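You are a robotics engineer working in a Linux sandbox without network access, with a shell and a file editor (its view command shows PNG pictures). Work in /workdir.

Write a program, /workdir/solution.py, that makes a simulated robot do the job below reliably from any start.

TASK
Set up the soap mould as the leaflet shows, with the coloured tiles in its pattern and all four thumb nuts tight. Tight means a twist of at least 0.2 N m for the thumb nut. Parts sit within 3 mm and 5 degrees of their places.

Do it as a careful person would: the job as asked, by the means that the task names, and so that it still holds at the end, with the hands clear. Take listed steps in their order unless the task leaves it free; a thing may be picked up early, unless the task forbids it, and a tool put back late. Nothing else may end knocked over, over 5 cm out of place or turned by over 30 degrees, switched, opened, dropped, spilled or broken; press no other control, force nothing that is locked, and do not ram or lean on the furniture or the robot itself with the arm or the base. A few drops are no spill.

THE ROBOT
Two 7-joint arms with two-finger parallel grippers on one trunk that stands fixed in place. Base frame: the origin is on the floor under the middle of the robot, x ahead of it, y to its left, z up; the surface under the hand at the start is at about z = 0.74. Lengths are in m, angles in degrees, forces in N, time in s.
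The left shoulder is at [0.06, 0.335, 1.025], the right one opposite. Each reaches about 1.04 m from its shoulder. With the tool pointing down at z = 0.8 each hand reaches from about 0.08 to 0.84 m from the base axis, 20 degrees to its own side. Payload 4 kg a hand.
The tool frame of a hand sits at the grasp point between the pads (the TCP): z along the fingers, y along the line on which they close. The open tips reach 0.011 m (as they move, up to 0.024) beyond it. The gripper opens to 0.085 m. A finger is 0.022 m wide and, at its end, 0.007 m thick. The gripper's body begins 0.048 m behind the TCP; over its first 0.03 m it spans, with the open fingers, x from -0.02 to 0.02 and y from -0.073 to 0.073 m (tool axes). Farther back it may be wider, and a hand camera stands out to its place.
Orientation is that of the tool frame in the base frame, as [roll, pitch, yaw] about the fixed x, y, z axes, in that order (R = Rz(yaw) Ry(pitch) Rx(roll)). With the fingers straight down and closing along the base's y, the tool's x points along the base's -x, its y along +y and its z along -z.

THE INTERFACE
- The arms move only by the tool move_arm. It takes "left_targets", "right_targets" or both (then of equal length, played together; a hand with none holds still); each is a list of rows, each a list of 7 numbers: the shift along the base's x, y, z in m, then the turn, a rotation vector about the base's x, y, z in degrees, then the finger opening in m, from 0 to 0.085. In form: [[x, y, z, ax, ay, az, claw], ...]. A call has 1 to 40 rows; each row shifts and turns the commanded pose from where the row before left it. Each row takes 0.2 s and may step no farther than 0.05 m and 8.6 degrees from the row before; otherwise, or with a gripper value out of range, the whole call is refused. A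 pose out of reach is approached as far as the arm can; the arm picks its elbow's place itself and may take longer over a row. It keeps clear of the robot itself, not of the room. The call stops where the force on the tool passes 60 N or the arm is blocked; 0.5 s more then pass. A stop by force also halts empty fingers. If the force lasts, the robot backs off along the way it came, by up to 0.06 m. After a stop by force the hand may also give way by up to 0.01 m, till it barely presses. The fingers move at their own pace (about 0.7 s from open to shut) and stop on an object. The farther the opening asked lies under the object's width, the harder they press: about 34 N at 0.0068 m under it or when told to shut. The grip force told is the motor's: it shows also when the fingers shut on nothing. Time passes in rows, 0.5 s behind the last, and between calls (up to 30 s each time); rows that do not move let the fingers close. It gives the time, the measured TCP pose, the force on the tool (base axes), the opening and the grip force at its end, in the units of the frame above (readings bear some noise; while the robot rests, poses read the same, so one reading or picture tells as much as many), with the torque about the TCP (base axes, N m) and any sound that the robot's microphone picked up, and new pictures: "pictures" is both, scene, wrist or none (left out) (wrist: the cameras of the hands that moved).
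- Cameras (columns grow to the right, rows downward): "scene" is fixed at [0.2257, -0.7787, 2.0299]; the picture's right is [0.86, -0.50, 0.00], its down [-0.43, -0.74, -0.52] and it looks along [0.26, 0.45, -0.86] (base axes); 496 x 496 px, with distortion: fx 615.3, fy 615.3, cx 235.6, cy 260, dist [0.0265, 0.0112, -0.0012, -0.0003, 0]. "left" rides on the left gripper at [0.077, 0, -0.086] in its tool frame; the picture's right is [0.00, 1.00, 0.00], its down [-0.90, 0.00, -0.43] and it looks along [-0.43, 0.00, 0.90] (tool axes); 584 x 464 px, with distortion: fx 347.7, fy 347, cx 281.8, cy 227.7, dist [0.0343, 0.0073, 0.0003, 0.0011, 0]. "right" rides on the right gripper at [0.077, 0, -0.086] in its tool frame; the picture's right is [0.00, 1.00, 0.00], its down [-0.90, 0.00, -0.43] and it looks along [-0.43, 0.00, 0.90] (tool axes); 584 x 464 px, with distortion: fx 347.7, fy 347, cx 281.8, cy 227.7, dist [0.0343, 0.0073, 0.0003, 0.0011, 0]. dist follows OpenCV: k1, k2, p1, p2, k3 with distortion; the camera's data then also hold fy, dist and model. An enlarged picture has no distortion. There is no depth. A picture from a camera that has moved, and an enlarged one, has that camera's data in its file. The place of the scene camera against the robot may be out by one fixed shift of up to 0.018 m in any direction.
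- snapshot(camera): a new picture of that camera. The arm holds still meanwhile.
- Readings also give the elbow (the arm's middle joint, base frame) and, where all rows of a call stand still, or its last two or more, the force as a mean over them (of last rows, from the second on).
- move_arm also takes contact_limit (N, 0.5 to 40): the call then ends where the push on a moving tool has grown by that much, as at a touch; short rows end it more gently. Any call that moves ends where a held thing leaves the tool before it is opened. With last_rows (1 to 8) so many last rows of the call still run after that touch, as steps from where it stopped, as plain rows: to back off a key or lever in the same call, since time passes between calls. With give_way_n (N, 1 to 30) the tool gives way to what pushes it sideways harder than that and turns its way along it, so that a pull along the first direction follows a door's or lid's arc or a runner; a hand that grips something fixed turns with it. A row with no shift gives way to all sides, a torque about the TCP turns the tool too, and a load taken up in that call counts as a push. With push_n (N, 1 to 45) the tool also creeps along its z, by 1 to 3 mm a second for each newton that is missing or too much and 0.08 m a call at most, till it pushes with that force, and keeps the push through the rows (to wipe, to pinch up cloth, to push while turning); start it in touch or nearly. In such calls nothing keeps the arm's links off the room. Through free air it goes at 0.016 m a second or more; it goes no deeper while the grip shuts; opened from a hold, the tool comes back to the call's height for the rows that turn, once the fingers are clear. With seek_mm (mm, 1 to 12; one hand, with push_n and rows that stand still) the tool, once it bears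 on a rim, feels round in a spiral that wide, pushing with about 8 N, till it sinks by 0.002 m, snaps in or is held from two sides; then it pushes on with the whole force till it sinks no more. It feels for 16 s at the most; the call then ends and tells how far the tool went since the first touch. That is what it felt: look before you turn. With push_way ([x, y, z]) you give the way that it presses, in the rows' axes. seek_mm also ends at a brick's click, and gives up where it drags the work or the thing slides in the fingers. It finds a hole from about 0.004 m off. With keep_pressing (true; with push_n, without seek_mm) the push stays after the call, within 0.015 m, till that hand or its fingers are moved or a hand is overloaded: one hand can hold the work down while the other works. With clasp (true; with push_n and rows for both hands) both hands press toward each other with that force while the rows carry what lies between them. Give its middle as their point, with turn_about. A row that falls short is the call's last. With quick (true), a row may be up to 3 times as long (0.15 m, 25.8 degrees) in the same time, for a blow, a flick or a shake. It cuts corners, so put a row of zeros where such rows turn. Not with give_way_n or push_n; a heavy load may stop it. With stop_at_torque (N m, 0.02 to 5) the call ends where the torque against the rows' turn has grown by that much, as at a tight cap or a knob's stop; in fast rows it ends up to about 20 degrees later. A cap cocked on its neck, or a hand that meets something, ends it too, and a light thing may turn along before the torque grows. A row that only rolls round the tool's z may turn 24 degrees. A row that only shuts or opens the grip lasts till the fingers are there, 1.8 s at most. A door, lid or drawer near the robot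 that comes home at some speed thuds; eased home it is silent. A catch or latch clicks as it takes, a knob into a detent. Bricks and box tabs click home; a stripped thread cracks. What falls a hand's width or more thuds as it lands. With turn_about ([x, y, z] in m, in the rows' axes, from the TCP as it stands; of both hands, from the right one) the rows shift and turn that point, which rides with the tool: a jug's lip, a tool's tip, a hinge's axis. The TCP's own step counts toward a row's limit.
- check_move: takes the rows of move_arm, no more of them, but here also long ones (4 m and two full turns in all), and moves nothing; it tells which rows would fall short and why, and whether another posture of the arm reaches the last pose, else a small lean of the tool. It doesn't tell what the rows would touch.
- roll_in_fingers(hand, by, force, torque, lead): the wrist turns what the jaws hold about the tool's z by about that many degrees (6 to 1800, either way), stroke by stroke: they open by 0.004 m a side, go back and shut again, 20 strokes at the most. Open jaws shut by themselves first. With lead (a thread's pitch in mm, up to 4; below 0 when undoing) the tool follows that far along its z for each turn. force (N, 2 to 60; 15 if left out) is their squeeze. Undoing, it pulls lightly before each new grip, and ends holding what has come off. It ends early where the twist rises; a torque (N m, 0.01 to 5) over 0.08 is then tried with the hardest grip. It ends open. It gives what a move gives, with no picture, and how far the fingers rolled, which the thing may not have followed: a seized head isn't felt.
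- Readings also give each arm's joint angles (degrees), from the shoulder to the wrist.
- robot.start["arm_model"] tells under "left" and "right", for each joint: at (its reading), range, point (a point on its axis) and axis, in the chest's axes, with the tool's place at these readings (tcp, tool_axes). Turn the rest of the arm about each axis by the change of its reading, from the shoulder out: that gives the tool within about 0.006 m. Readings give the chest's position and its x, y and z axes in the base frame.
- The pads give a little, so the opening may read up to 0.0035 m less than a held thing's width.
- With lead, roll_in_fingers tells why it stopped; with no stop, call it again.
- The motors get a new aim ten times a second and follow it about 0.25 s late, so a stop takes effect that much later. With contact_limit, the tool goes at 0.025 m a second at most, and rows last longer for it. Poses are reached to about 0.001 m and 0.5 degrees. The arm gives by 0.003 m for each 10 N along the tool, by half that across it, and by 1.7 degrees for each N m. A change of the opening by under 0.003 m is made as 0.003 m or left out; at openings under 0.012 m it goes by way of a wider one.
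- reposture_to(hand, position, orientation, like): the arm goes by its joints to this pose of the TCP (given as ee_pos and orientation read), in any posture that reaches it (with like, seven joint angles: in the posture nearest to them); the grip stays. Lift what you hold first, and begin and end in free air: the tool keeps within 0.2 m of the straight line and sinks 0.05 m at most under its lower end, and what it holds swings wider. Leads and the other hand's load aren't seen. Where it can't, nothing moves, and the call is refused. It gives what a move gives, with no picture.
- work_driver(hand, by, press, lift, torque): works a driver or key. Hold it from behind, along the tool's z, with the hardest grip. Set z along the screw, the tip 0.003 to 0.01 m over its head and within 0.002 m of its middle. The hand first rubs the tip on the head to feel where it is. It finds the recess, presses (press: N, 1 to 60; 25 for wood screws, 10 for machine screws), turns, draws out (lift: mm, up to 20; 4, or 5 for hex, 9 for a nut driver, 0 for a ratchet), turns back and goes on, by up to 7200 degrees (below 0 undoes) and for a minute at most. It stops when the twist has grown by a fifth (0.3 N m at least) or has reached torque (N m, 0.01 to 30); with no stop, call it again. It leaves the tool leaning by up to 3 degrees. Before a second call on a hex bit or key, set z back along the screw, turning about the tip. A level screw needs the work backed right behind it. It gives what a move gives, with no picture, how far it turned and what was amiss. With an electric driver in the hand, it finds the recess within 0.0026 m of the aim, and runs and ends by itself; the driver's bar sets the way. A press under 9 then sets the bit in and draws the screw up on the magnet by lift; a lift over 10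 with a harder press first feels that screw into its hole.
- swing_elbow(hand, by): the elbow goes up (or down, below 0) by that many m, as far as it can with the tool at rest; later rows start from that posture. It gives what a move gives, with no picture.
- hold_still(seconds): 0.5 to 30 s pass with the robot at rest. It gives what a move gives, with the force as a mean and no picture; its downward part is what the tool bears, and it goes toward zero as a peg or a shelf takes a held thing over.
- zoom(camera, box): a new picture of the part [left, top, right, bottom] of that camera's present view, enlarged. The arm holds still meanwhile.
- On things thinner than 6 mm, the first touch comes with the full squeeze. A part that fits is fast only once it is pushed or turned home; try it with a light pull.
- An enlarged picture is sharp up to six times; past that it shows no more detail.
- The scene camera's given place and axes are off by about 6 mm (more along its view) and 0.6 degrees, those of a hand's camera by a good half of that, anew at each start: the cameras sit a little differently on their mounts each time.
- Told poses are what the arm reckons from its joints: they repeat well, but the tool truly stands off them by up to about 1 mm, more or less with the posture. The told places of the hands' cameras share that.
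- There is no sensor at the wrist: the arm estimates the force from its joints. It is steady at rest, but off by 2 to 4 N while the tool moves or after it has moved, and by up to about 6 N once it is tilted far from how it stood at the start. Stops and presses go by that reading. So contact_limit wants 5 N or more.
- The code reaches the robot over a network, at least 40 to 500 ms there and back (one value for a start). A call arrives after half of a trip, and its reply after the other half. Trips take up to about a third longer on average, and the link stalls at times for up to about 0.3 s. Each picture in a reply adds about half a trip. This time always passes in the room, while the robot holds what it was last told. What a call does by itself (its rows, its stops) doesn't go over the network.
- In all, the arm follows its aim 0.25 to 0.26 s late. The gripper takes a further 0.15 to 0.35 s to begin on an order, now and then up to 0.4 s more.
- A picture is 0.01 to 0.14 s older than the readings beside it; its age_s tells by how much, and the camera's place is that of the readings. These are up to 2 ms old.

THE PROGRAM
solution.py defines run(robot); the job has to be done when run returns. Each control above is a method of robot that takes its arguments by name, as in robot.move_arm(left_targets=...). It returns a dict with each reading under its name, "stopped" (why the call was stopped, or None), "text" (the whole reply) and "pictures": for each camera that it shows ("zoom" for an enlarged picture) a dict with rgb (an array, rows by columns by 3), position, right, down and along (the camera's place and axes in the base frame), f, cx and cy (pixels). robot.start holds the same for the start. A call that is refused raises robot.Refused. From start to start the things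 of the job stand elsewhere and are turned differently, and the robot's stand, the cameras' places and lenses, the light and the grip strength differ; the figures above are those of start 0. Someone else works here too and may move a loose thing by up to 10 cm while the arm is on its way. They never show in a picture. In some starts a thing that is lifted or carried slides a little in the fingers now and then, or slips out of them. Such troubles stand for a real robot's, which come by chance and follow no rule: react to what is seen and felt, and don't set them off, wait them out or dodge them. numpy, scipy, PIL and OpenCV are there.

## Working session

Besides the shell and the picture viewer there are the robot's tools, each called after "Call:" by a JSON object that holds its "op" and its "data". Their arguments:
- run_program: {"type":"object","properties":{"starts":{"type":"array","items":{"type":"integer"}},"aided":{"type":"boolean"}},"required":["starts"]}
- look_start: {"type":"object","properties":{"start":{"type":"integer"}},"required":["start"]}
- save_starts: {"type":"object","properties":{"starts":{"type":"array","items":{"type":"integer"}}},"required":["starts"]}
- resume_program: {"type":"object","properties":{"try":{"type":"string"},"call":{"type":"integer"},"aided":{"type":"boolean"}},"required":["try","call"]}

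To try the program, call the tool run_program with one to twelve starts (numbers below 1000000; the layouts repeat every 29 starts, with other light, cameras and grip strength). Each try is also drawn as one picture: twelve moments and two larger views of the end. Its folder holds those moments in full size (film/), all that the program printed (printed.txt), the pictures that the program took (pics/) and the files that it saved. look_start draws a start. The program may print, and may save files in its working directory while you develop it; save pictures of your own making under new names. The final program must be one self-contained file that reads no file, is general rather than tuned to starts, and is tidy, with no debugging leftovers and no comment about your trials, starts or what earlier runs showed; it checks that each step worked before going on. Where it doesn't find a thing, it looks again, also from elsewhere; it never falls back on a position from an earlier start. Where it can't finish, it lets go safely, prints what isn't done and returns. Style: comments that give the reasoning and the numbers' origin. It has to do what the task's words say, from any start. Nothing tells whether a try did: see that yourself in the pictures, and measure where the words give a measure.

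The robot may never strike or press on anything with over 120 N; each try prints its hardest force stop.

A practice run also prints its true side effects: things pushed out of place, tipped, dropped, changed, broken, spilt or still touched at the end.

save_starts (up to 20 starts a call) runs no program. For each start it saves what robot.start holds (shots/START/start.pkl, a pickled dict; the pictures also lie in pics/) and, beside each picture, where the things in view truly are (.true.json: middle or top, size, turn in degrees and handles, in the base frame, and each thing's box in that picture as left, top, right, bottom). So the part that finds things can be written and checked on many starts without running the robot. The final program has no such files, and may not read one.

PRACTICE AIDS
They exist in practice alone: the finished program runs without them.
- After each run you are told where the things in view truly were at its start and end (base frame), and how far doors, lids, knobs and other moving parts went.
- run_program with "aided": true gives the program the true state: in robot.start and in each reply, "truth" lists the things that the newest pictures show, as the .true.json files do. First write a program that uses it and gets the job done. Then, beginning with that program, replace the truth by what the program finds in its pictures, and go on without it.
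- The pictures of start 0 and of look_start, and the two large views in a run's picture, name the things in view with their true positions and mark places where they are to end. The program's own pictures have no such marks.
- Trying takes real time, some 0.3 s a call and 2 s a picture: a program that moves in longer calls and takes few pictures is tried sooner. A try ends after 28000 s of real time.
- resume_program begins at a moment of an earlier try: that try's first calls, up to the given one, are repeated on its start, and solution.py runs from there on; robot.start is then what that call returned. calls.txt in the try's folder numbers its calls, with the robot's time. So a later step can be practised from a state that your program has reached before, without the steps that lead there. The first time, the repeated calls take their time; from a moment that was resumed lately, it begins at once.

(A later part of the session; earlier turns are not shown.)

```bash
cd /workdir; cat src/20_parts.py src/25_leaflet.py src/30_arm.py
```

```text
# ------------------------------------------------------------------- parts
# Sizes in mm, measured on close pictures of the kit. Each part has its origin in the
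# middle of its foot, x along its length and z up; the fingers close along its y.

TABLE = 0.74
DECK = 14.0                     # top of the base
RIM = DECK + 40.0               # top of the boards that stand on it
STUDS = [(x, y) for x in (-110.0, 110.0) for y in (-72.5, 72.5)]
STUD_TOP = 65.0
STUD = 6 * MM
POCKETS = [(x, y) for y in (31.0, -31.0) for x in (-69.0, -23.0, 23.0, 69.0)]
GROOVES = [(-95.4, 11.0), (-46.0, 5.0), (0.0, 5.0), (46.0, 5.0), (95.4, 11.0)]   # place, width
COLOURS = ("pink", "yellow", "green", "blue")


def base_shape():
    shape = Shape(6)
    shape.loop(rectangle(131.15, 91.1), DECK)
    shape.loop(rectangle(132, 92), 0, wall=1)
    shape.solid((-131.1, -91.1, 0), (131.1, 91.1, DECK - 3.5))
    for x, y in POCKETS:
        shape.loop(rectangle(21.5, 29.55, x, y), DECK)
        shape.loop(rectangle(21.5, 29.55, x, y), DECK - 3.4, wall=-1)
    for x, y in STUDS:
        shape.ring(x, y, STUD_TOP, 2, n=12)
        shape.post(x, y, RIM + 1, STUD_TOP - 2, 2.9)
    return shape


def side_shape():
    shape = Shape(5)
    notches = [(x + k * width / 2, y) for x, width in GROOVES[::-1]
               for k, y in ((1, 10), (1, 5), (-1, 5), (-1, 10))]
    shape.prism([(-120, -10), (120, -10), (120, 10), *notches, (-120, 10)], 0, 40)
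    shape.solid((-120, -10, 0), (120, 5, 40))
    ends = [120, *(x for x, y in notches if y == 10), -120]
    for a, b in zip(ends[::2], ends[1::2]):
        shape.solid((a, 4, 0), (b, 10, 40))
    for x in (-110, 110):
        shape.ring(x, -2.5, 40, 3.6, n=12)
    return shape


def board_shape(length, thickness, slots=(), upward=True):
    """A board 40 high; its slots are 5 wide and 20 deep, with a bevel of 2 at the mouth."""
    shape = Shape(4)
    level = (lambda z: z) if upward else (lambda z: 40 - z)
    cuts = [(x + dx, z) for x in slots[::-1]
            for dx, z in ((4.5, 40), (2.5, 38), (2.5, 20), (-2.5, 20), (-2.5, 38), (-4.5, 40))]
    a, t = length / 2, thickness / 2
    outline = [(-a, 0), (a, 0), (a, 40), *cuts, (-a, 40)]
    shape.prism([(x, level(z)) for x, z in outline], -t, t, axis=1)
    shape.solid((-a, -t, level(0)), (a, t, level(20)))
    ends = [-a, *(x + dx for x in slots for dx in (-2.5, 2.5)), a]
    for x0, x1 in zip(ends[::2], ends[1::2]):
        shape.solid((x0, -t, level(0)), (x1, t, level(40)))
    return shape


def tile_shape(colour):
    """A plate with a boss on it; each colour has a boss of its own form."""
    shape = Shape(3)
    shape.prism(rectangle(28, 20), 0, 7.2)
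    shape.solid((-28, -20, 0), (28, 20, 7.2))
    if colour in ("yellow", "green"):
        a, b = (11.8, 11.8) if colour == "yellow" else (19.7, 10.3)
        shape.ring(0, 0, 18.2, a, b)
        shape.ring(0, 0, 7.2, a, b, wall=1)
        core = 0.7 * a, 0.7 * b
    else:
        hexagon = [(-11.2, -9.6), (11.2, -9.6), (19.8, 0), (11.2, 9.6), (-11.2, 9.6), (-19.8, 0)]
        corners = np.array(hexagon) if colour == "pink" else rectangle(17.7, 10)
        shape.loop(corners, 18.2)
        shape.loop(corners, 7.2, wall=1)
        core = np.abs(corners[0])
    shape.solid((-core[0], -core[1], 7), (*core, 18.2))
    return shape


NUT_HEIGHT = 15.0


def nut_shape():
    """A knurled head, 26 across and 10 high, on a collar."""
    shape = Shape(3)
    shape.ring(0, 0, NUT_HEIGHT, 12.55, n=32)
    for z, radius, n in ((5, 12.6, 32), (NUT_HEIGHT, 3.35, 24), (0, 3.35, 24), (0, 6.5, 24)):
        shape.ring(0, 0, z, radius, n=n)
    # Four crossed boxes stand for the round head.
    for angle in range(0, 180, 45):
        shape.boxes += moved(flat(0, 0, 0, angle), [box((-11.5, -4.8, 5), (11.5, 4.8, NUT_HEIGHT))])
    shape.solid((-4.5, -4.5, 0), (4.5, 4.5, 6))
    return shape


def rack_shape():
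    shape = Shape(6)
    shape.prism(rectangle(82, 114.5), 0, 8)
    shape.solid((-82, -114.5, 0), (82, 114.5, 8))
    for x in (-13, 67):
        shape.solid((x - 6, -114.5, 8), (x + 6, 114.5, 18))
    for y in (-68, 68):
        shape.solid((-80, y - 11, 8), (-58, y + 11, 18))
    return shape


class Kind:
    """A sort of part: its size, edges and colour, and how it is gripped.

    flips: the axes about which a half turn gives the same outline but another pose;
    width: between the pads; depth: of the finger tips under its top;
    offsets: places along its length where it may be gripped."""

    def __init__(self, name, size, shape, tint, flips="", width=0, depth=0, offsets=(0, -23, 23)):
        self.name, self.shape, self.tint = name, shape, tint
        self.size, self.offsets = np.array(size) * MM, np.array(offsets) * MM
        self.width, self.depth = width * MM, depth * MM
        self.hull = box((-size[0] / 2, -size[1] / 2, 0), (size[0] / 2, size[1] / 2, size[2]))
        self.flips = [np.eye(4), *(self.spun(axis, 180) for axis in flips)]
        self.tile = tint in COLOURS
        corners = rectangle(size[0] / 2, size[1] / 2)
        if tint == "brass":
            corners = [turn("z", a)[:2, 0] * size[0] / 2 for a in range(0, 360, 45)]
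        self.outline = Outline(corners, 0, 7.2 if self.tile else size[2])

    def spun(self, axis, degrees):
        """A turn about the part's middle."""
        return self.hull[0] @ frame(rot=turn(axis, degrees)) @ inv(self.hull[0])


BASE = Kind("base", (264, 184, DECK), base_shape(), "white")
RACK = Kind("rack", (164, 229, 8), rack_shape(), "brown")
SIDE = Kind("grooved side", (240, 20, 40), side_shape(), "wood", "z", 20, 22)
END = Kind("end board", (129, 10, 40), board_shape(129, 10), "wood", "", 10, 22)
SHORT = Kind("short divider", (129, 4, 40), board_shape(129, 4, (0,)), "white", "x", 4, 22)
# The long divider is gripped between two slots, since the short ones pass through these.
LONG = Kind("long divider", (179, 4, 40), board_shape(179, 4, (-46, 0, 46), False), "white", "x",
            4, 20, (-23, 23))
NUT = Kind("thumb nut", (26, 26, NUT_HEIGHT), nut_shape(), "brass", "x", 26, 10, (0,))
TILES = {colour: Kind(f"{colour} tile", (56, 40, 18.5), tile_shape(colour), colour, "x", width, 10, (0,))
         for colour, width in zip(COLOURS, (20, 24, 21, 20))}
KIT = [SIDE] * 2 + [END] * 2 + [SHORT] * 3 + [LONG] + [*TILES.values()] * 2 + [NUT] * 4
SLOTS = [(LONG, flat(-0.069, 0, 0.008, 90)), *((SHORT, flat(0.027, y, 0.008, 0)) for y in (-0.084, -0.042, 0))]


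class Part:
    """A thing on the table. seat is its pose on the base once it is fitted.

    state: "seen" from afar, "known" from close by, "moved" or "fallen" if it has to be found again."""

    def __init__(self, kind, pose, state="seen"):
        self.kind, self.pose, self.seat, self.state = kind, pose, None, state

    def __str__(self):
        return self.kind.name

    @property
    def middle(self):
        return put(self.pose, self.kind.hull[0][:3, 3])

    @property
    def upright(self):
        return self.pose[2, 2] > 0.7

    @property
    def solids(self):
        return moved(self.pose, self.kind.shape.boxes)

    @property
    def bulk(self):
        """The boxes that a hand has to keep clear of."""
        if self.kind is BASE:
            studs = [box((x - 3, y - 3, 0), (x + 3, y + 3, STUD_TOP)) for x, y in STUDS]
            return moved(self.pose, [self.kind.hull, *studs])
        if self.kind is RACK or self.kind.tile:
            return self.solids
        return moved(self.pose, [self.kind.hull])


# ----------------------------------------------------------------- leaflet
# A tent card, 423 wide, whose face of 300 leans back at 60 degrees. Its frame lies in the
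# middle of the face's foot, x away from the robot.

FACE = frame(rot=turn("y", -60) @ turn("z", -90))     # x to the reader's right, y up the face
PANEL = FACE @ frame((0.101, 0.0453, 0))              # middle of the drawing "from above"
PANEL_SCALE = 0.374
CARD = moved(FACE, [box((-212, 0, -60), (212, 300, 0))])


def card_shape():
    """The rim of the face, and that of the base in the drawing."""
    face, panel = Shape(10), Shape(4)
    face.loop(rectangle(211.5, 150, 0, 150), 0)
    panel.loop(rectangle(132, 92) * PANEL_SCALE, 0)
    return Shape(10).joined([(face, FACE), (panel, PANEL)])


def panel_match(view, poses):
    """How well cards at poses (x, y, heading) match the drawing, and each pocket's colours."""
    cells = np.concatenate([rectangle(13, 20, x, y) for x, y in POCKETS])
    boards = [(x, y) for x in (-70, -25, 25, 70) for y in (-70, 70)]
    boards += [(x, y) for x in (-95, 95) for y in (-40, -15, 15, 40)]
    R = Rotation.from_euler("z", poses[:, 2:], degrees=True).as_matrix()

    def shows(spots, tints):
        spots = put(PANEL, np.c_[spots, np.zeros(len(spots))] * PANEL_SCALE * MM)
        world = spots @ R.transpose(0, 2, 1) + np.c_[poses[:, :2], np.full(len(R), TABLE)][:, None]
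        tone = sample(view.tone, view.pixels(world))
        return np.stack([tinted(tone, tint) for tint in tints], -1)

    colours = shows(cells, COLOURS).reshape(len(R), 8, 4, 4).mean(2)
    return (2 * colours.max(2).mean(1) + shows(boards, ["wood"]).mean((1, 2))) / 3, colours


def find_card(view):
    """The card's pose, from the drawing of the tiles and the card's rim; None if it is not seen."""
    cold = np.maximum(tinted(view.tone, "blue"), tinted(view.tone, "green")) > 0
    seeds = view.on_level(np.argwhere(cold)[:, ::-1], TABLE + PANEL[2, 3])[:, :2]
    if not len(seeds):
        return None
    rng = np.random.default_rng(0)
    yaw = rng.uniform(-30, 30, 8000)
    middles = seeds[rng.integers(len(seeds), size=len(yaw))] + rng.normal(0, 0.008, (len(yaw), 2))
    offset = Rotation.from_euler("z", yaw[:, None], degrees=True).apply(PANEL[:3, 3])[:, :2]
    poses = np.c_[middles - offset, yaw]
    poses = poses[distinct(poses, panel_match(view, poses)[0], 12, 0.006)]
    poses = climb(lambda trials: panel_match(view, trials)[0], poses, (0.006, 0.003, 4), rng)
    x, y, yaw = poses[panel_match(view, poses)[0].argmax()]
    T, share, _ = fit([view], card_shape(), flat(x, y, TABLE, yaw), spread((15, 8, 0), (0, 0, 8)))
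    note("card", share)  #dev
    return T if share > 0.4 else None


def read_pattern(view, card):
    """The colour of each pocket, or None unless each is plain and each colour comes twice."""
    colours = panel_match(view, np.array([[*card[:2, 3], heading(card)]]))[1][0]
    ranked = np.sort(colours, 1)
    pattern = [COLOURS[k] for k in colours.argmax(1)]
    plain = (ranked[:, -1] - ranked[:, -2]).min() > 0.7
    return pattern if plain and sorted(pattern) == sorted(COLOURS * 2) else None


# -------------------------------------------------------------------- arms

POINT_DOWN = np.diag([-1.0, 1.0, -1.0])   # fingers down, camera on the robot's side
WRIST = 0.3095      # TCP to the wrist joint (arm model)
UPPER_ARM, FOREARM = 0.4208, 0.3143
WIDE_OPEN = 0.085
REACH = 0.722       # shoulder to wrist: 0.735 fully stretched, less a margin for the elbow
LENS = frame((0.077, 0, -0.086), unit(np.array([[0, 1, 0], [-0.9025, 0, -0.4307],
                                                [-0.4307, 0, 0.9025]])).T)


class Trouble(Exception):
    """A step did not work out; the text says how."""


class Gone(Trouble):
    """A part has slipped out of the fingers."""


def leaning(twist, lean=(0.0, 0.0)):
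    """Tool axes: turned about the vertical, then the tips swung along lean (x, y; degrees)."""
    return turn(unit(np.array([lean[1], -lean[0], 0.0])), norm(lean)) @ turn("z", twist) @ POINT_DOWN


def twist_and_lean(T):
    z = T[:3, 2]
    lean = unit(z[:2]) * np.degrees(np.arccos(np.clip(-z[2], -1, 1)))
    return heading(POINT_DOWN @ leaning(0, lean).T @ T[:3, :3] @ POINT_DOWN), lean


def tip_depth(opening):
    """How far the finger tips reach past the TCP: they swing on links of 57 mm."""
    return float(np.sqrt(57.15 ** 2 - (opening / MM / 2 - 5.9) ** 2) - 32.8) * MM


def hand_boxes(opening):
    """The hand in the tool frame: pads, their brackets and links, then body and camera."""
    w, tip = opening / MM / 2, tip_depth(opening) / MM
    fingers = [((-11, w, tip - 37.5), (11, w + 7, tip)),
               ((-10, w + 7, tip - 40), (10, w + 14, tip - 8)),
               ((-20, w, tip - 70), (20, w + 22, tip - 39)),
               ((-14, w + 22, tip - 95), (14, min(w + 50, 73), tip - 48))]
    return [*(box(np.multiply(a, (1, k, 1)), np.multiply(b, (1, k, 1))) for a, b in fingers for k in (1, -1)),
            box((-20, -50, -78), (20, 50, -48)), box((-50, -50, -310), (50, 50, -78)),
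            box((45, -25, -200), (110, 25, -72))]


def pad_shape(opening):
    """The edges of the two pads that the hand's own camera shows."""
    shape = Shape(2)
    root = tip_depth(opening) / MM - 37.3
    for k in (-1, 1):
        inner, rubber, outer = k * (opening / MM / 2 + np.array([0, 1.55, 6.6]))
        for x, y in ((-11.1, inner), (10.8, rubber), (10.8, outer)):
            shape.line((x, y, root + 2), (x, y, root + 30))
        # The tip is rounded: its outline lies 34.45 from the root.
        for x, z in ((10.8, root), (10.5, root + 34.45)):
            shape.line((x, rubber, z), (x, outer - k, z), step=0.5)
        shape.line((-9, inner, root), (9, inner, root))
    return shape


class Arm:
    """One arm: keeps the commanded pose (aim) and turns poses into rows."""

    def __init__(self, link, hand):
        self.link, self.hand = link, hand
        self.side = 1 if hand == "left" else -1
        self.shoulder = np.array(link.last["chest position"]) + (0.06, 0.335 * self.side, 0)
        self.home = frame((0.45, 0.6 * self.side, 1.0), leaning(120 * self.side))    # out of the other's way
        self.aim = self.pose
        self.claw = min(self.opening, WIDE_OPEN)
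        self.mount = LENS                   # the camera in the tool frame
        self.table = np.zeros(3)            # the table's tone in this camera
        self.part = self.way = None         # what the hand holds, and with which grip
        self.held = None                    # the part's pose in the tool frame

    def reading(self, name):
        return np.array(self.link.last[f"{self.hand}_{name}"], float)

    @property
    def pose(self):
        rot = Rotation.from_euler("xyz", self.reading("orientation"), degrees=True)
        return frame(self.reading("ee_pos"), rot.as_matrix())

    @property
    def opening(self):
        return float(self.reading("grip_width"))

    @property
    def load(self):
        """The boxes of what the hand holds, in the tool frame."""
        return [] if self.part is None else moved(self.held, [self.part.kind.hull])

    @property
    def wound_now(self):
        return -self.side * self.reading("joint angles")[6]

    def wrist(self, T):
        """Where T puts the wrist, from the shoulder: distance over the floor, bearing (rad), height."""
        x, y, z = T[:3, 3] - WRIST * T[:3, 2] - self.shoulder
        return np.array([np.hypot(x, y), np.arctan2(y, x), z])

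    def with_wrist(self, place, rot):
        """The tool pose with these axes that has its wrist at a place."""
        r, bearing, z = place
        return frame(self.shoulder + (r * np.cos(bearing), r * np.sin(bearing), z) + WRIST * rot[:, 2], rot)

    def stretch(self, T):
        return norm(self.wrist(T)[::2])

    def posture(self, T):
        """The seven joint angles that give T with the elbow at its highest; the arms mirror each other."""
        r, bearing, z = self.wrist(T)
        d, u, f = np.hypot(r, z), UPPER_ARM, FOREARM
        rise, bend = np.arccos(np.clip([(d * d + u * u - f * f) / (2 * d * u), (d * d - u * u - f * f) / (2 * u * f)], -1, 1))
        bearing, lift, bend = np.degrees([bearing, np.arctan2(r, z) - rise, bend])
        R = (turn("z", bearing) @ turn("y", lift + bend)).T @ T[:3, :3]
        roll, pitch, spin = np.degrees(np.arctan2([R[1, 2], norm(R[:2, 2]), -R[2, 1]], [R[0, 2], R[2, 2], R[2, 0]]))
        return np.array([-self.side * bearing, lift, 0, bend, self.side * roll, pitch, self.side * spin])

    def wound(self, T):
        """How far T winds the last joint, anticlockwise from the middle of its range."""
        return -self.side * self.posture(T)[6]

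    def reaches(self, T, margin=1.0):
        """Whether T keeps a margin from the ends of the joints (6th: 117, 7th: 175 degrees).

        The upper arm must not stand upright, nor the hand in line with the forearm:
        through such poses the arm comes out in a posture that cannot be foreseen."""
        if self.stretch(T) > REACH + 0.008 * (1 - margin):
            return False
        _, lift, _, _, roll, pitch, spin = self.posture(T)
        return (lift > 16 * margin and pitch * np.cos(np.radians(roll)) > 8 * margin
                and pitch < 116 - 6 * margin and abs(spin) < 175 - 30 * margin)

    def path(self, goals, step=0.045):
        """Tool poses, one for each row, through some goals.

        The wrist swings round the shoulder, so that the way stays within reach if its ends are."""
        poses, start, wound = [], self.aim, self.wound_now
        for goal in goals:
            (t0, l0), (t1, l1) = twist_and_lean(start), twist_and_lean(goal)
            w0, w1, spin = self.wrist(start), self.wrist(goal), wrap(t1 - t0)
            if abs(spin) > 12 or norm((goal - start)[:2, 3]) > 0.05:
                # Turn the way round that the last joint allows.
                need = self.wound(goal) - wound
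                spin, wound = need + wrap(spin - need), wound + need
            # A lean that is the same within the hand at both ends turns with it: the load stays level.
            swept = spin * (norm(turn("z", spin)[:2, :2] @ l0 - l1) < 6)
            l1 = turn("z", -swept)[:2, :2] @ l1

            def at(k):
                lean = turn("z", k * swept)[:2, :2] @ (l0 + k * (l1 - l0))
                return self.with_wrist(w0 + k * (w1 - w0), leaning(t0 + k * spin, lean))

            length = 8 * max(map(norm, np.diff([at(k / 8)[:3, 3] for k in range(9)], axis=0)))
            n = int(max(1, np.ceil(length / step), np.ceil((abs(spin) + norm(l1 - l0)) / 8)))
            poses += [at(k / n) for k in range(1, n + 1)]
            start = goal
        return poses

    def swept(self, goals):
        """The boxes of hand and load all along the way through some goals."""
        return [b for T in self.path(goals) or [self.aim] for b in moved(T, [*hand_boxes(0.05), *self.load])]

    def play(self, rows, **options):
        """Run rows; returns why the arm was stopped, or None."""
        for i in range(0, len(rows), 40):
            some = [[float(x) for x in row] for row in rows[i:i + 40]]
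            reply = self.link.call("move_arm", **{f"{self.hand}_targets": some}, **options)
            stopped = reply["stopped"] or ("it fell short" if "out of reach" in reply["text"] else None)
            if stopped:
                self.aim = self.pose
                break
        # The thinnest part is 4 mm thick.
        if self.part is not None and self.claw == 0 and (self.opening < 2 * MM or "left the" in str(stopped)):
            part, self.part = self.part, None
            part.pose, part.state = self.pose @ self.held, "fallen"
            raise Gone(f"the {part} slipped out of the {self.hand} hand")
        return stopped

    def go(self, *goals, claw=None, step=0.045, rest=0, **options):
        """Move through poses; returns why the arm was stopped, or None."""
        self.claw = self.claw if claw is None else claw
        rows = []
        for to in self.path(goals, step):
            spin = Rotation.from_matrix(to[:3, :3] @ self.aim[:3, :3].T).as_rotvec(degrees=True)
            rows.append([*(to[:3, 3] - self.aim[:3, 3]), *spin, self.claw])
            self.aim = to
        return self.play(rows + [[0, 0, 0, 0, 0, 0, self.claw]] * rest, **options)

    def settle(self, T, within=0.4 * MM):
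        """Go to T and take off what the measured pose misses.

        The joints stick and slip by about 0.3 mm and 0.2 degrees in every move, so
        each further miss is taken off by a smaller share."""
        for gain in (1.0, 1.0, 0.6, 0.4):
            miss = T[:3, 3] - self.pose[:3, 3]
            spin = Rotation.from_matrix(T[:3, :3] @ self.pose[:3, :3].T).as_rotvec()
            note("settle", S(np.r_[miss, spin]))  #dev
            # A turn counts by what it does to the end of a board, 0.1 m away.
            if max(norm(miss * (1, 1, 0.3)), 0.1 * norm(spin * (0.4, 0.4, 1))) < within:
                break
            rot = Rotation.from_rotvec(gain * spin).as_matrix()
            self.move(frame(self.aim[:3, 3] + gain * miss, rot @ self.aim[:3, :3]), rest=1)

    def move(self, *poses, **options):
        """Like go, for a way that ought to be free."""
        stopped = self.go(*poses, **options)
        if stopped:
            raise Trouble(f"the {self.hand} arm was stopped: {stopped}")

    def grip(self, opening):
        self.go(claw=opening, rest=1)

    def lift_elbow(self):
        """Left to itself, the elbow wanders to the side with every turn of the hand."""
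        if abs(self.reading("joint angles")[2]) > 25:
            self.link.call("swing_elbow", hand=self.hand, by=0.3)
            note("elbow", self.reading("joint angles"), self.posture(self.pose))  #dev

    def untangle(self):
        """Go home by the joints if the arm is far from the posture that is planned with."""
        if np.abs(self.reading("joint angles") - self.posture(self.pose)).max() > 90:
            self.aim = self.pose
            self.go(self.with_wrist((0.45, self.wrist(self.pose)[1], 0.3), self.pose[:3, :3]))
            angles = Rotation.from_matrix(self.home[:3, :3]).as_euler("xyz", degrees=True)
            self.link.call("reposture_to", hand=self.hand, position=self.home[:3, 3].tolist(),
                           orientation=angles.tolist(), like=self.posture(self.home).tolist())
            self.aim = self.pose

    def view(self, picture):
        fingers = moved(self.pose, hand_boxes(self.opening)[:8], 0.5 * MM)
        return View(picture, self.pose @ self.mount, fingers, self.table)

    def calibrate(self, views):
        """Find how the camera truly sits, from the open fingers in its views, and its colour cast."""
        tools = [view.pose @ inv(self.mount) for view in views]
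        own = [copy.copy(view) for view in views]
        for view in own:
            view.pose, view.fingers = self.mount, ()
        pads, T = pad_shape(self.opening), np.eye(4)
        for doubt in (spread((9, 9, 14), 1.3), spread(2, 1)):
            T = fit(own, pads, T, doubt)[0]
        T, share, _ = fit(own, pads, T, spread(2, 1), search=False)
        self.mount = inv(T) @ self.mount
        for view, tool in zip(views, tools):
            view.pose = tool @ self.mount
        self.table = table_tone(views)
        for view in views:
            view.table = self.table
        note("calibrate", share, S(gap(LENS, self.mount)), self.table)  #dev

    def look(self):
        return self.view(self.link.call("snapshot", camera=self.hand)["pictures"][self.hand])

    def facing(self, point, rot, distance, row=0.0):
        """Tool pose whose camera sees a point from a distance, row degrees below the middle."""
        camera = rot @ LENS[:3, :3]
        ray = camera @ turn("x", -row) @ UP
        return frame(np.asarray(point) - distance * ray - rot @ LENS[:3, 3], rot)


class Link:
    """The robot's calls, with the newest readings kept."""

    def __init__(self, robot):
        self.robot, self.last = robot, dict(robot.start)

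    def call(self, name, **arguments):
        try:
            reply = getattr(self.robot, name)(**arguments)
        except self.robot.Refused as refusal:
            raise Trouble(f"{name} was refused: {refusal}") from None
        self.last.update(reply)
        return reply
```

```bash
cd /workdir; cat src/40_scene.py src/50_plan.py
```

```text
# ------------------------------------------------------------------- scene

# The part of the table that the arms can work on, in cells of 1 cm.
CELLS = np.stack([*np.meshgrid(np.arange(0.2, 1.0, 0.01), np.arange(-0.8, 0.8, 0.01), indexing="ij"),
                  np.full((80, 160), TABLE)], -1)
ON_FACE = turn("x", 90)


def table_tone(views):
    """The table's tone in a camera: the commonest one in the middle of the work area."""
    spots = CELLS[28:64, 20:140].reshape(-1, 3)
    tones = np.concatenate([sample(v.own_tone, v.pixels(spots[v.sees(spots)])) for v in views])
    tone = np.median(tones, 0)
    for _ in range(3):
        apart = np.abs(tones - tone)[:, :2].max(1)
        tone = np.median(tones[apart <= max(0.05, apart.min())], 0)
    return tone


def sliding(T, mm, degrees, else_=0):
    """The doubt of a pose that may have slid and turned on the table; else_ is that of height and tilt."""
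    upright = np.arange(3) == np.abs(T[2, :3]).argmax()
    return spread(np.where(upright, else_, mm), np.where(upright, degrees, else_))


def levelled(kind, T):
    """A pose set level on the table or the rack if it nearly lies so, and whether it does not."""
    k = np.abs(T[2, :3]).argmax()
    spin = np.cross(T[:3, k] * np.sign(T[2, k]), UP)
    centre, half = kind.hull
    middle = (T @ centre)[:3, 3]
    for floor in (TABLE, TABLE + RACK.size[2]):
        if norm(spin) < np.radians(2.5) and abs(middle[2] - half[k] - floor) < 3 * MM:
            rot = Rotation.from_rotvec(spin).as_matrix() @ T[:3, :3]
            return frame((*middle[:2], floor + half[k]), rot) @ inv(centre), False
    return T, True


class Scene:
    """What is known of the things on the table, and how they are found in views."""

    def __init__(self):
        self.parts, self.base, self.rack, self.card = [], None, None, []
        self.ground = np.zeros(CELLS.shape[:2])       # distance to the table's rim or a strange thing

    def things(self, *but):
        return [p for p in (self.base, self.rack, *self.parts) if p is not None and p not in but]

    def obstacles(self, point, *but, within=0.36):
        near = [p for p in self.things(*but) if norm(p.middle - point) < within]
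        return moved(np.eye(4), self.card, 8 * MM) + [b for p in near for b in p.bulk]

    def screens(self, *but):
        """The boxes that may hide an edge."""
        return [b for p in self.things(*but) for b in moved(np.eye(4), p.solids, -0.15 * MM)]

    def mould(self):
        return BASE.shape.joined([(p.kind.shape, p.seat) for p in self.parts if p.seat is not None])

    def set_base(self, T):
        self.base.pose = T
        for p in self.parts:
            if p.seat is not None:
                p.pose = T @ p.seat

    def map_ground(self, views):
        spots = CELLS.reshape(-1, 3)
        known = np.zeros(len(spots), bool)
        for p in self.things():
            known |= (np.abs(put(inv(p.pose @ p.kind.hull[0]), spots)) < p.kind.hull[1] + 0.025).all(1)
        bare = np.zeros(len(spots), bool)
        for view in views:
            bare |= view.sees(spots) & (sample(tinted(view.tone, None), view.pixels(spots)) < 0)
        bare, known = bare.reshape(CELLS.shape[:2]), known.reshape(CELLS.shape[:2])
        # The table's front rim runs across the robot: its rows are the ones that are mostly bare.
        table = ndimage.binary_closing(bare | known, iterations=2)
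        table[:np.argmax((bare | known)[:, 30:130].mean(1) > 0.7)] = False
        labels, _ = ndimage.label(table)
        table = ndimage.binary_fill_holes(labels == np.bincount(labels[table]).argmax())
        self.ground = ndimage.distance_transform_edt(table) * 0.01

    def inland(self, points):
        """How far points lie inside the free part of the table."""
        at = (np.asarray(points)[..., :2] - CELLS[0, 0, :2]) / 0.01
        return ndimage.map_coordinates(self.ground, np.moveaxis(at, -1, 0), order=1)

    def masks(self, kind, views, *but):
        """Each view with where it shows the kind's colour; 0 where a known thing is in the way."""
        known = self.things(*but)
        alike = {"brass": ("brass", "yellow", "wood")}.get(kind.tint, (kind.tint,))
        tall = [b for p in known if p.kind not in (BASE, RACK) for b in p.bulk]
        same = [b for p in known if p.kind.tint in alike for b in moved(np.eye(4), p.bulk, 2 * MM)]
        masks = []
        for view in views:
            mask = tinted(view.tone, kind.tint)
            if kind.tint in ("wood", "brass") and self.rack is not None:
                # The rack's hue lies close to that of shaded wood, which then counts for less.
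                mask[view.covered(self.rack.solids) & (view.tone[..., 2] < -0.2) & (mask > 0)] *= 0.3
            mask[view.covered(tall) & (mask < 0) | view.covered(same + self.card)] = 0
            masks.append((view, mask))
        return masks

    def sharpen(self, kind, views, T, *but, flips=(np.eye(4),), doubt=4, count=2):
        """Fit a thing to the edges in the views nearest to it; returns pose and share.

        What lies level on the table or the rack is held so; all else is free to tilt."""
        middle = put(T, kind.hull[0][:3, 3])
        views = sorted((v for v in views if v.sees(middle[None], margin=5)[0]),
                       key=lambda v: norm(v.eye - middle))[:count] or views
        fits = []
        for flip in flips:
            start, free = levelled(kind, T @ flip)
            for _ in range(1 + free):
                doubts = sliding(start, doubt, 4, 4 * (free or count > 2))
                pose, share, edges = fit(views, kind.shape, start, doubts, self.screens(*but))
                start, free = levelled(kind, pose)
            # A way round that shows few edges must not win just because these few all match.
            fits.append((edges * (share - 0.5), start, share))
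        note("    flips", kind.name, [round(f[2], 2) for f in fits])  #dev
        return max(fits, key=lambda f: f[0])[1:]

    def find(self, kind, views, *but, near=None, fallen=False):
        """The pose of a thing of a kind that is not known yet, or None."""
        def allowed(points):
            inside = ((points > CELLS[0, 0]) & (points < CELLS[-1, -1]))[:, :2].all(1)
            return inside if near is None else inside & (np.hypot(*(points - near)[:, :2].T) < 0.3)

        # The ways to lie (rotation, lift, tilt): boards may rest on the rack, a fallen part on anything.
        rests = {END: [(np.eye(3), 0.008, 7), (ON_FACE, 0.018, 12)], SHORT: [(np.eye(3), 0.008, 0)],
                 LONG: [(np.eye(3), 0.008, 0)]}.get(kind, [(np.eye(3), 0, 0)])
        flips = [flip for flip in kind.flips if fallen or flip[2, 2] > 0]
        if fallen:
            rests = [(rest, *play) for rest in (np.eye(3), ON_FACE) for play in ((0, 0), (0.06, 30))]
        masks = self.masks(kind, views, *but)
        found = [(good - lift, T) for rest, lift, tilt in rests
                 for T, good, _ in propose(masks, kind.outline, rest, allowed, lift, tilt)]
        # No two things take up the same room.
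        known = [b for p in self.things(self.rack, *but) for b in p.solids]
        found = sorted((f for f in found if clearance(moved(f[1], kind.shape.boxes), known) > -5 * MM),
                       key=lambda f: -f[0])
        fits = [(good, *self.sharpen(kind, views, T, *but, flips=flips))
                for good, T in found[:3] if good > max(0.4, found[0][0] - 0.12)]
        good, T, share = max(fits, key=lambda f: f[0] + f[2], default=(0, None, 0))
        note("  found", kind.name, good, share, T is None or T[:3, 3])  #dev
        return T if good + share > 1.3 else None

    def take_stock(self, views):
        """Look for all that is still missing in the views; returns the kinds that are left."""
        if self.base is None:
            T = self.find(BASE, views)
            self.base = None if T is None else Part(BASE, T)
        if self.rack is None and (T := self.find(RACK, views)) is not None:
            # The rack's plate looks the same both ways round; the dividers in its slots do not.
            ways = [[(kind, *self.sharpen(kind, views, R @ slot, doubt=3)) for kind, slot in SLOTS]
                    for R in (T, T @ RACK.spun("z", 180))]
            k = np.argmax([sum(share for *_, share in way) for way in ways])
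            note("  rack", [[round(w[2], 2) for w in way] for way in ways])  #dev
            self.rack = Part(RACK, T @ RACK.spun("z", 180 * k))
            self.parts += [Part(kind, pose) for kind, pose, share in ways[k] if share > 0.65]
        for kind in self.missing():
            if kind in self.missing() and (T := self.find(kind, views)) is not None:
                self.parts.append(Part(kind, T))
        return self.missing() + [BASE] * (self.base is None) + [RACK] * (self.rack is None)

    def missing(self):
        left = list(KIT)
        for part in self.parts:
            if part.kind in left:
                left.remove(part.kind)
        return left


# ---------------------------------------------------------------- planning

CRUISE = TABLE + 0.095      # hand and load travel above this: studs reach 0.065, and a load may sag
PLAY = 7 * MM               # between each open finger and the part that it goes for
LEANS = (0, 12, -12, 24, -24, 36, -36, 48, -48, 60, -60)    # a leaning tool reaches farther
MEETING = np.array([0.46, 0.0, 0.98])       # free air in front of the robot, where the hands meet


class Grip:
    """A way to hold a part. up (to the hand) and across (the closing line) are in its frame.

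    lean: about the closing line; roll: about the part's length, so that the pads tip
    the part as they close. tool is the hand's pose once they have, take the one before."""

    def __init__(self, kind, up, across, offset, lean, roll=0):
        height = np.abs(up) @ kind.size
        depth = min(22 * MM, max(height - 2.5 * MM, 0.8 * height))
        round_ = kind is NUT and abs(across[2]) < 0.5
        self.width = kind.width if round_ else np.abs(across) @ kind.size
        # From the top, across the thickness or the boss: the hold in which a part is fitted.
        self.proper = up[2] > 0.5 and (round_ or abs(across[1]) > 0.5)
        if self.proper:
            self.width, depth = kind.width, kind.depth
        rot = turn(across, lean) @ np.c_[np.cross(up, across), across, -up]
        tips = kind.hull[0][:3, 3] + (offset, 0, 0) + up * (height / 2 - depth)
        pivot = frame(tips + up * depth / 2)
        # A leaning pad reaches down with a corner, so its middle stays higher and goes on farther.
        slant = np.radians(lean)
        tips += (up * 10 * abs(np.sin(slant)) + np.cross(up, across) * 8 * np.sin(2 * slant)) * MM
        self.tool = frame(tips - rot[:, 2] * tip_depth(self.width), rot)
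        self.take = pivot @ frame(rot=turn("x", roll)) @ inv(pivot) @ self.tool
        self.opening = self.width + 2 * PLAY + depth * abs(np.sin(np.radians(roll)))
        self.load = moved(inv(self.tool), [kind.hull])
        self.up, self.lean, self.roll = up, abs(lean), abs(roll)
        self.cost = self.lean + 400 * abs(offset) + 30 * (up[2] > 0.5 and not self.proper) + 4 * self.roll


def grips(kind, up=UP):
    """All ways to take a part of which the side nearest to up (own frame) lies on top."""
    k = np.abs(up).argmax()
    up = np.eye(3)[k] * np.sign(up[k])
    lines = [s * e for e in np.eye(3) for s in (1, -1) if e @ up == 0 and e @ kind.size < 0.06]
    if kind is NUT and k == 2:
        lines = [turn("z", angle)[0] for angle in range(0, 360, 30)]
    ways = list(itertools.product(lines, kind.offsets, LEANS))
    if kind.size[0] > 0.1 and k == 1:
        # A board that lies close along something else may still be free at an end.
        ways += itertools.product(lines, (kind.size[0] / 2 - 0.012) * np.array([1, -1]), LEANS)
    if kind.size[0] > 0.1 and k == 2:
        ways += itertools.product(lines, kind.offsets, (0, 24, -24), (15, -15, 30, -30))
    return sorted((Grip(kind, up, *way) for way in ways), key=lambda grip: grip.cost)


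def raised(tool, load=()):
    """A tool pose lifted as far as it takes to clear all parts."""
    return shifted(tool, UP * max(0.0, CRUISE - lowest(moved(tool, [*hand_boxes(0.03), *load]))))


class Planner(Scene):
    """Chooses arms, grips and places; it moves nothing."""

    def __init__(self, arms):
        super().__init__()
        self.arms = arms

    def other(self, arm):
        return self.arms[arm is self.arms[0]]

    def room(self, tool, opening, *but):
        """Clearance of a hand from the table and from all things but the named ones."""
        hand = moved(tool, hand_boxes(opening))
        return min(clearance(hand, self.obstacles(tool[:3, 3], *but)), lowest(hand) - TABLE + 3 * MM)

    def effort(self, arm, tool, opening, load, *but):
        """How awkward a pose is for a hand that comes to it from above; infinite if it cannot."""
        over = raised(tool, load)
        if not (arm.reaches(tool) and arm.reaches(over)):
            return np.inf
        room = self.room(tool, opening, *but)
        if room < 1.5 * MM or clearance(moved(over, hand_boxes(opening)), self.card) < 10 * MM:
            return np.inf
        return abs(arm.wound(tool)) / 30 - min(room, 8 * MM) / MM + 10 * arm.stretch(tool)

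    def taking(self, arm, part, grip, pose=None):
        tool = (part.pose if pose is None else pose) @ grip.take
        return self.effort(arm, tool, grip.opening, grip.load, part)

    def fitting(self, arm, part, grip, slot):
        """The effort to fit a part with a grip, and the seat for it."""
        # A nut is turned in the hold in which it is set on, so the tool has to stand upright.
        if not grip.proper or grip.roll or grip.lean > (0 if slot.kind is NUT else 36):
            return np.inf, None
        return min(((self.effort(arm, self.base.pose @ seat @ grip.tool, grip.width + 10 * MM, grip.load, part), seat)
                    for seat in slot.seats), key=lambda way: way[0])

    def fitting_grips(self, part, slot):
        """The ways (cost, arm, grip) in which a part can be set into a slot."""
        ways = [(grip.cost + self.fitting(arm, part, grip, slot)[0], arm, grip)
                for grip in grips(part.kind) for arm in self.arms]
        return sorted((way for way in ways if way[0] < np.inf), key=lambda way: way[0])

    def best_pick(self, part, ways, pose=None):
        """The best of some ways (cost, arm, grip) once the taking is counted in, or None."""
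        best = (np.inf,)
        for cost, arm, grip in ways:
            # No taking has an effort below -8.
            if cost - 8 < best[0]:
                best = min(best, (cost + self.taking(arm, part, grip, pose), arm, grip), key=lambda way: way[0])
        return best if best[0] < np.inf else None

    def meeting(self, kind, giver, grip):
        """Where a part that is held the wrong way up passes to the other hand: (pose, grip) or None."""
        taker = self.other(giver)
        hold = moved(grip.tool, hand_boxes(grip.width + 8 * MM))
        for second in grips(kind):
            if not second.proper or second.lean or second.roll or clearance(
                    hold, moved(second.tool, hand_boxes(second.opening))) < 1.5 * MM:
                continue
            # The hands come from their own sides, both leaning alike.
            a, b = grip.tool[:3, 2], second.tool[:3, 2]
            sideways = unit(b - a) * giver.side
            for down in [unit(a + b)] if a @ b > -0.9 else [turn(a, k) @ grip.tool[:3, 0] for k in range(0, 360, 45)]:
                pose = frame(MEETING, np.array([np.cross(down, sideways), sideways, -down])) @ inv(kind.hull[0])
                if all(arm.reaches(pose @ g.tool) and abs(arm.wound(pose @ g.tool)) < 110
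                       for arm, g in ((giver, grip), (taker, second))):
                    return pose, second
        return None

    def passing_grips(self, part):
        """The ways (cost, arm, grip) to take a part that is not upright and hand it over."""
        return [(grip.cost, arm, grip) for grip in grips(part.kind, part.pose[2, :3]) for arm in self.arms
                if grip.lean <= 24 and not grip.roll and self.meeting(part.kind, arm, grip)]

    def spot(self, arm, part, grip, ways, keep_free=()):
        """A free place where a hand can set a part down, so that one of the ways takes it again.

        With no ways, or none that works, any free place is given. The part keeps its top side."""
        level = turn("x", np.degrees(np.arctan2(*grip.up[1:]))) if grip.up[0] == 0 else turn("y", -90 * grip.up[0])
        centre, half = part.kind.hull
        taken = [*keep_free, *(b for p in self.things(part) for b in moved(p.pose, [p.kind.hull]))]
        spots = CELLS[::2, ::2].reshape(-1, 3)
        free = np.min([self.inland(spots), *(np.hypot(*np.maximum(np.abs(put(inv(T), spots)) - size, 0)[:, :2].T)
                                             for T, size in taken)], 0)
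        spots = spots[free > 0.04]
        # Best are places in front of the robot, near the hand's own side, with room round them.
        spots = spots[np.argsort(np.hypot(*(spots[:, :2] - (0.48, 0.12 * arm.side)).T)
                                 - 2 * np.minimum(free[free > 0.04], 0.07))]
        fallback = None
        for point, yaw in itertools.product(spots[:300], range(0, 360, 30)):
            pose = frame(point + UP * (np.abs(grip.up) @ half), turn("z", yaw) @ level) @ inv(centre)
            hull = moved(pose, [part.kind.hull])
            if (arm.stretch(pose @ grip.tool) < REACH
                    and self.inland(put(hull[0][0], CORNERS * half)).min() > 0.03
                    and clearance(hull, taken) > 0.015
                    and self.effort(arm, pose @ grip.tool, grip.opening, grip.load, part) < np.inf):
                if not ways or self.best_pick(part, ways, pose):
                    return pose, True
                fallback = pose if fallback is None else fallback
        return fallback, False

    def shortfall(self, base):
        """By how much an upright hand that turns a nut lacks reach or room, at the worst stud."""
        lacks = []
        for x, y in STUDS:
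            tools = [frame(put(base, np.array([x, y, 105]) * MM), leaning(twist)) for twist in range(0, 360, 45)]
            lacks.append(min(arm.stretch(tools[0]) for arm in self.arms) - (REACH - 0.012))
            if max(lacks) < 0:
                low = [b for tool in tools for b in moved(shifted(tool, -0.02 * UP), hand_boxes(0.04)[-1:])]
                lacks.append(0.02 - clearance(low, self.card))
        return max(lacks)

    def stud_holds(self, shift):
        """A stud and a tool pose for each hand, by which they can slide the base together; or None."""
        holds = [[], []]
        for k, (x, y), twist in itertools.product((0, 1), STUDS, range(0, 360, 45)):
            # The studs stand 10 mm proud of the sides.
            tool = frame(put(self.base.pose, np.array([x, y, STUD_TOP - 8.5]) * MM) + UP * tip_depth(STUD), leaning(twist))
            cost = sum(self.effort(self.arms[k], shifted(tool, d), STUD + 2 * PLAY, (), *self.things()) for d in (0, shift))
            if cost < np.inf:
                holds[k].append((cost, tool))
        for (_, left), (_, right) in sorted(itertools.product(*holds), key=lambda pair: pair[0][0] + pair[1][0]):
            if left[1, 3] > right[1, 3] + 0.06 and clearance(*(moved(T, hand_boxes(0.03)) for T in (left, right))) > 0.025:
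                return left, right
        return None

    def best_slide(self):
        """How to slide the base within reach: (shift, tool poses, swept boxes, parts in the way) or None."""
        base, best = self.base.pose, (np.inf, None)
        fixed = [*self.card, *self.rack.solids[:1]]
        least = min(5 * MM, clearance(moved(base, [BASE.hull]), fixed) - MM)
        loose = [p for p in self.parts if p.seat is None]
        shifts = [np.array([x, y, 0]) / 100 for x in range(-22, 3, 2) for y in range(-20, 21, 2)]
        for shift in sorted(shifts, key=norm):
            if norm(shift) > best[0]:
                break
            if self.shortfall(shifted(base, shift)) > 0:
                continue
            swept = [b for k in np.linspace(0.1, 1, 10) for b in moved(shifted(base, k * shift), [BASE.hull])]
            if clearance(swept, fixed) < least or self.inland(put(swept[-1][0], CORNERS * BASE.hull[1])).min() < 0.015:
                continue
            in_way = [p for p in loose if clearance(swept, moved(p.pose, [p.kind.hull])) < 5 * MM]
            # Clearing a part away is as much bother as 0.1 m more of sliding.
            cost = norm(shift) + 0.1 * len(in_way)
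            if cost < best[0] and (tools := self.stud_holds(shift)):
                best = cost, (shift, tools, swept, in_way)
        return best[1]

    def lookouts(self, arm, point, distance):
        """Poses from which an arm's camera sees a point from a distance."""
        outward = unit((point - arm.shoulder)[:2])
        poses = [raised(arm.facing(point, leaning(twist, outward * lean), distance, -5))
                 for lean in (0, -15, 15, -30, 30, 45) for twist in range(0, 360, 30)]
        return [T for T in poses if arm.reaches(T) and self.room(T, WIDE_OPEN) > 0.015]

    def viewpoints(self, point, distance, count):
        """An arm, and poses from which its camera sees a point from well apart."""
        arm = self.arms[int(point[1] < 0)]
        poses = self.lookouts(arm, point, distance)
        chosen = sorted(poses, key=lambda T: norm((T @ LENS)[:2, 3] - point[:2]))[:1]
        while 0 < len(chosen) < count:
            # Apart counts up to 0.6 of the distance: beyond that a steeper view is better.
            chosen.append(max(poses, key=lambda T: 0.2 * (T @ LENS)[2, 3] + min(
                0.6 * distance, *(norm((T @ LENS - C @ LENS)[:3, 3]) for C in chosen))))
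        return arm, sorted(chosen, key=lambda T: abs(arm.wound(T) - np.copysign(180, arm.wound_now)))
```

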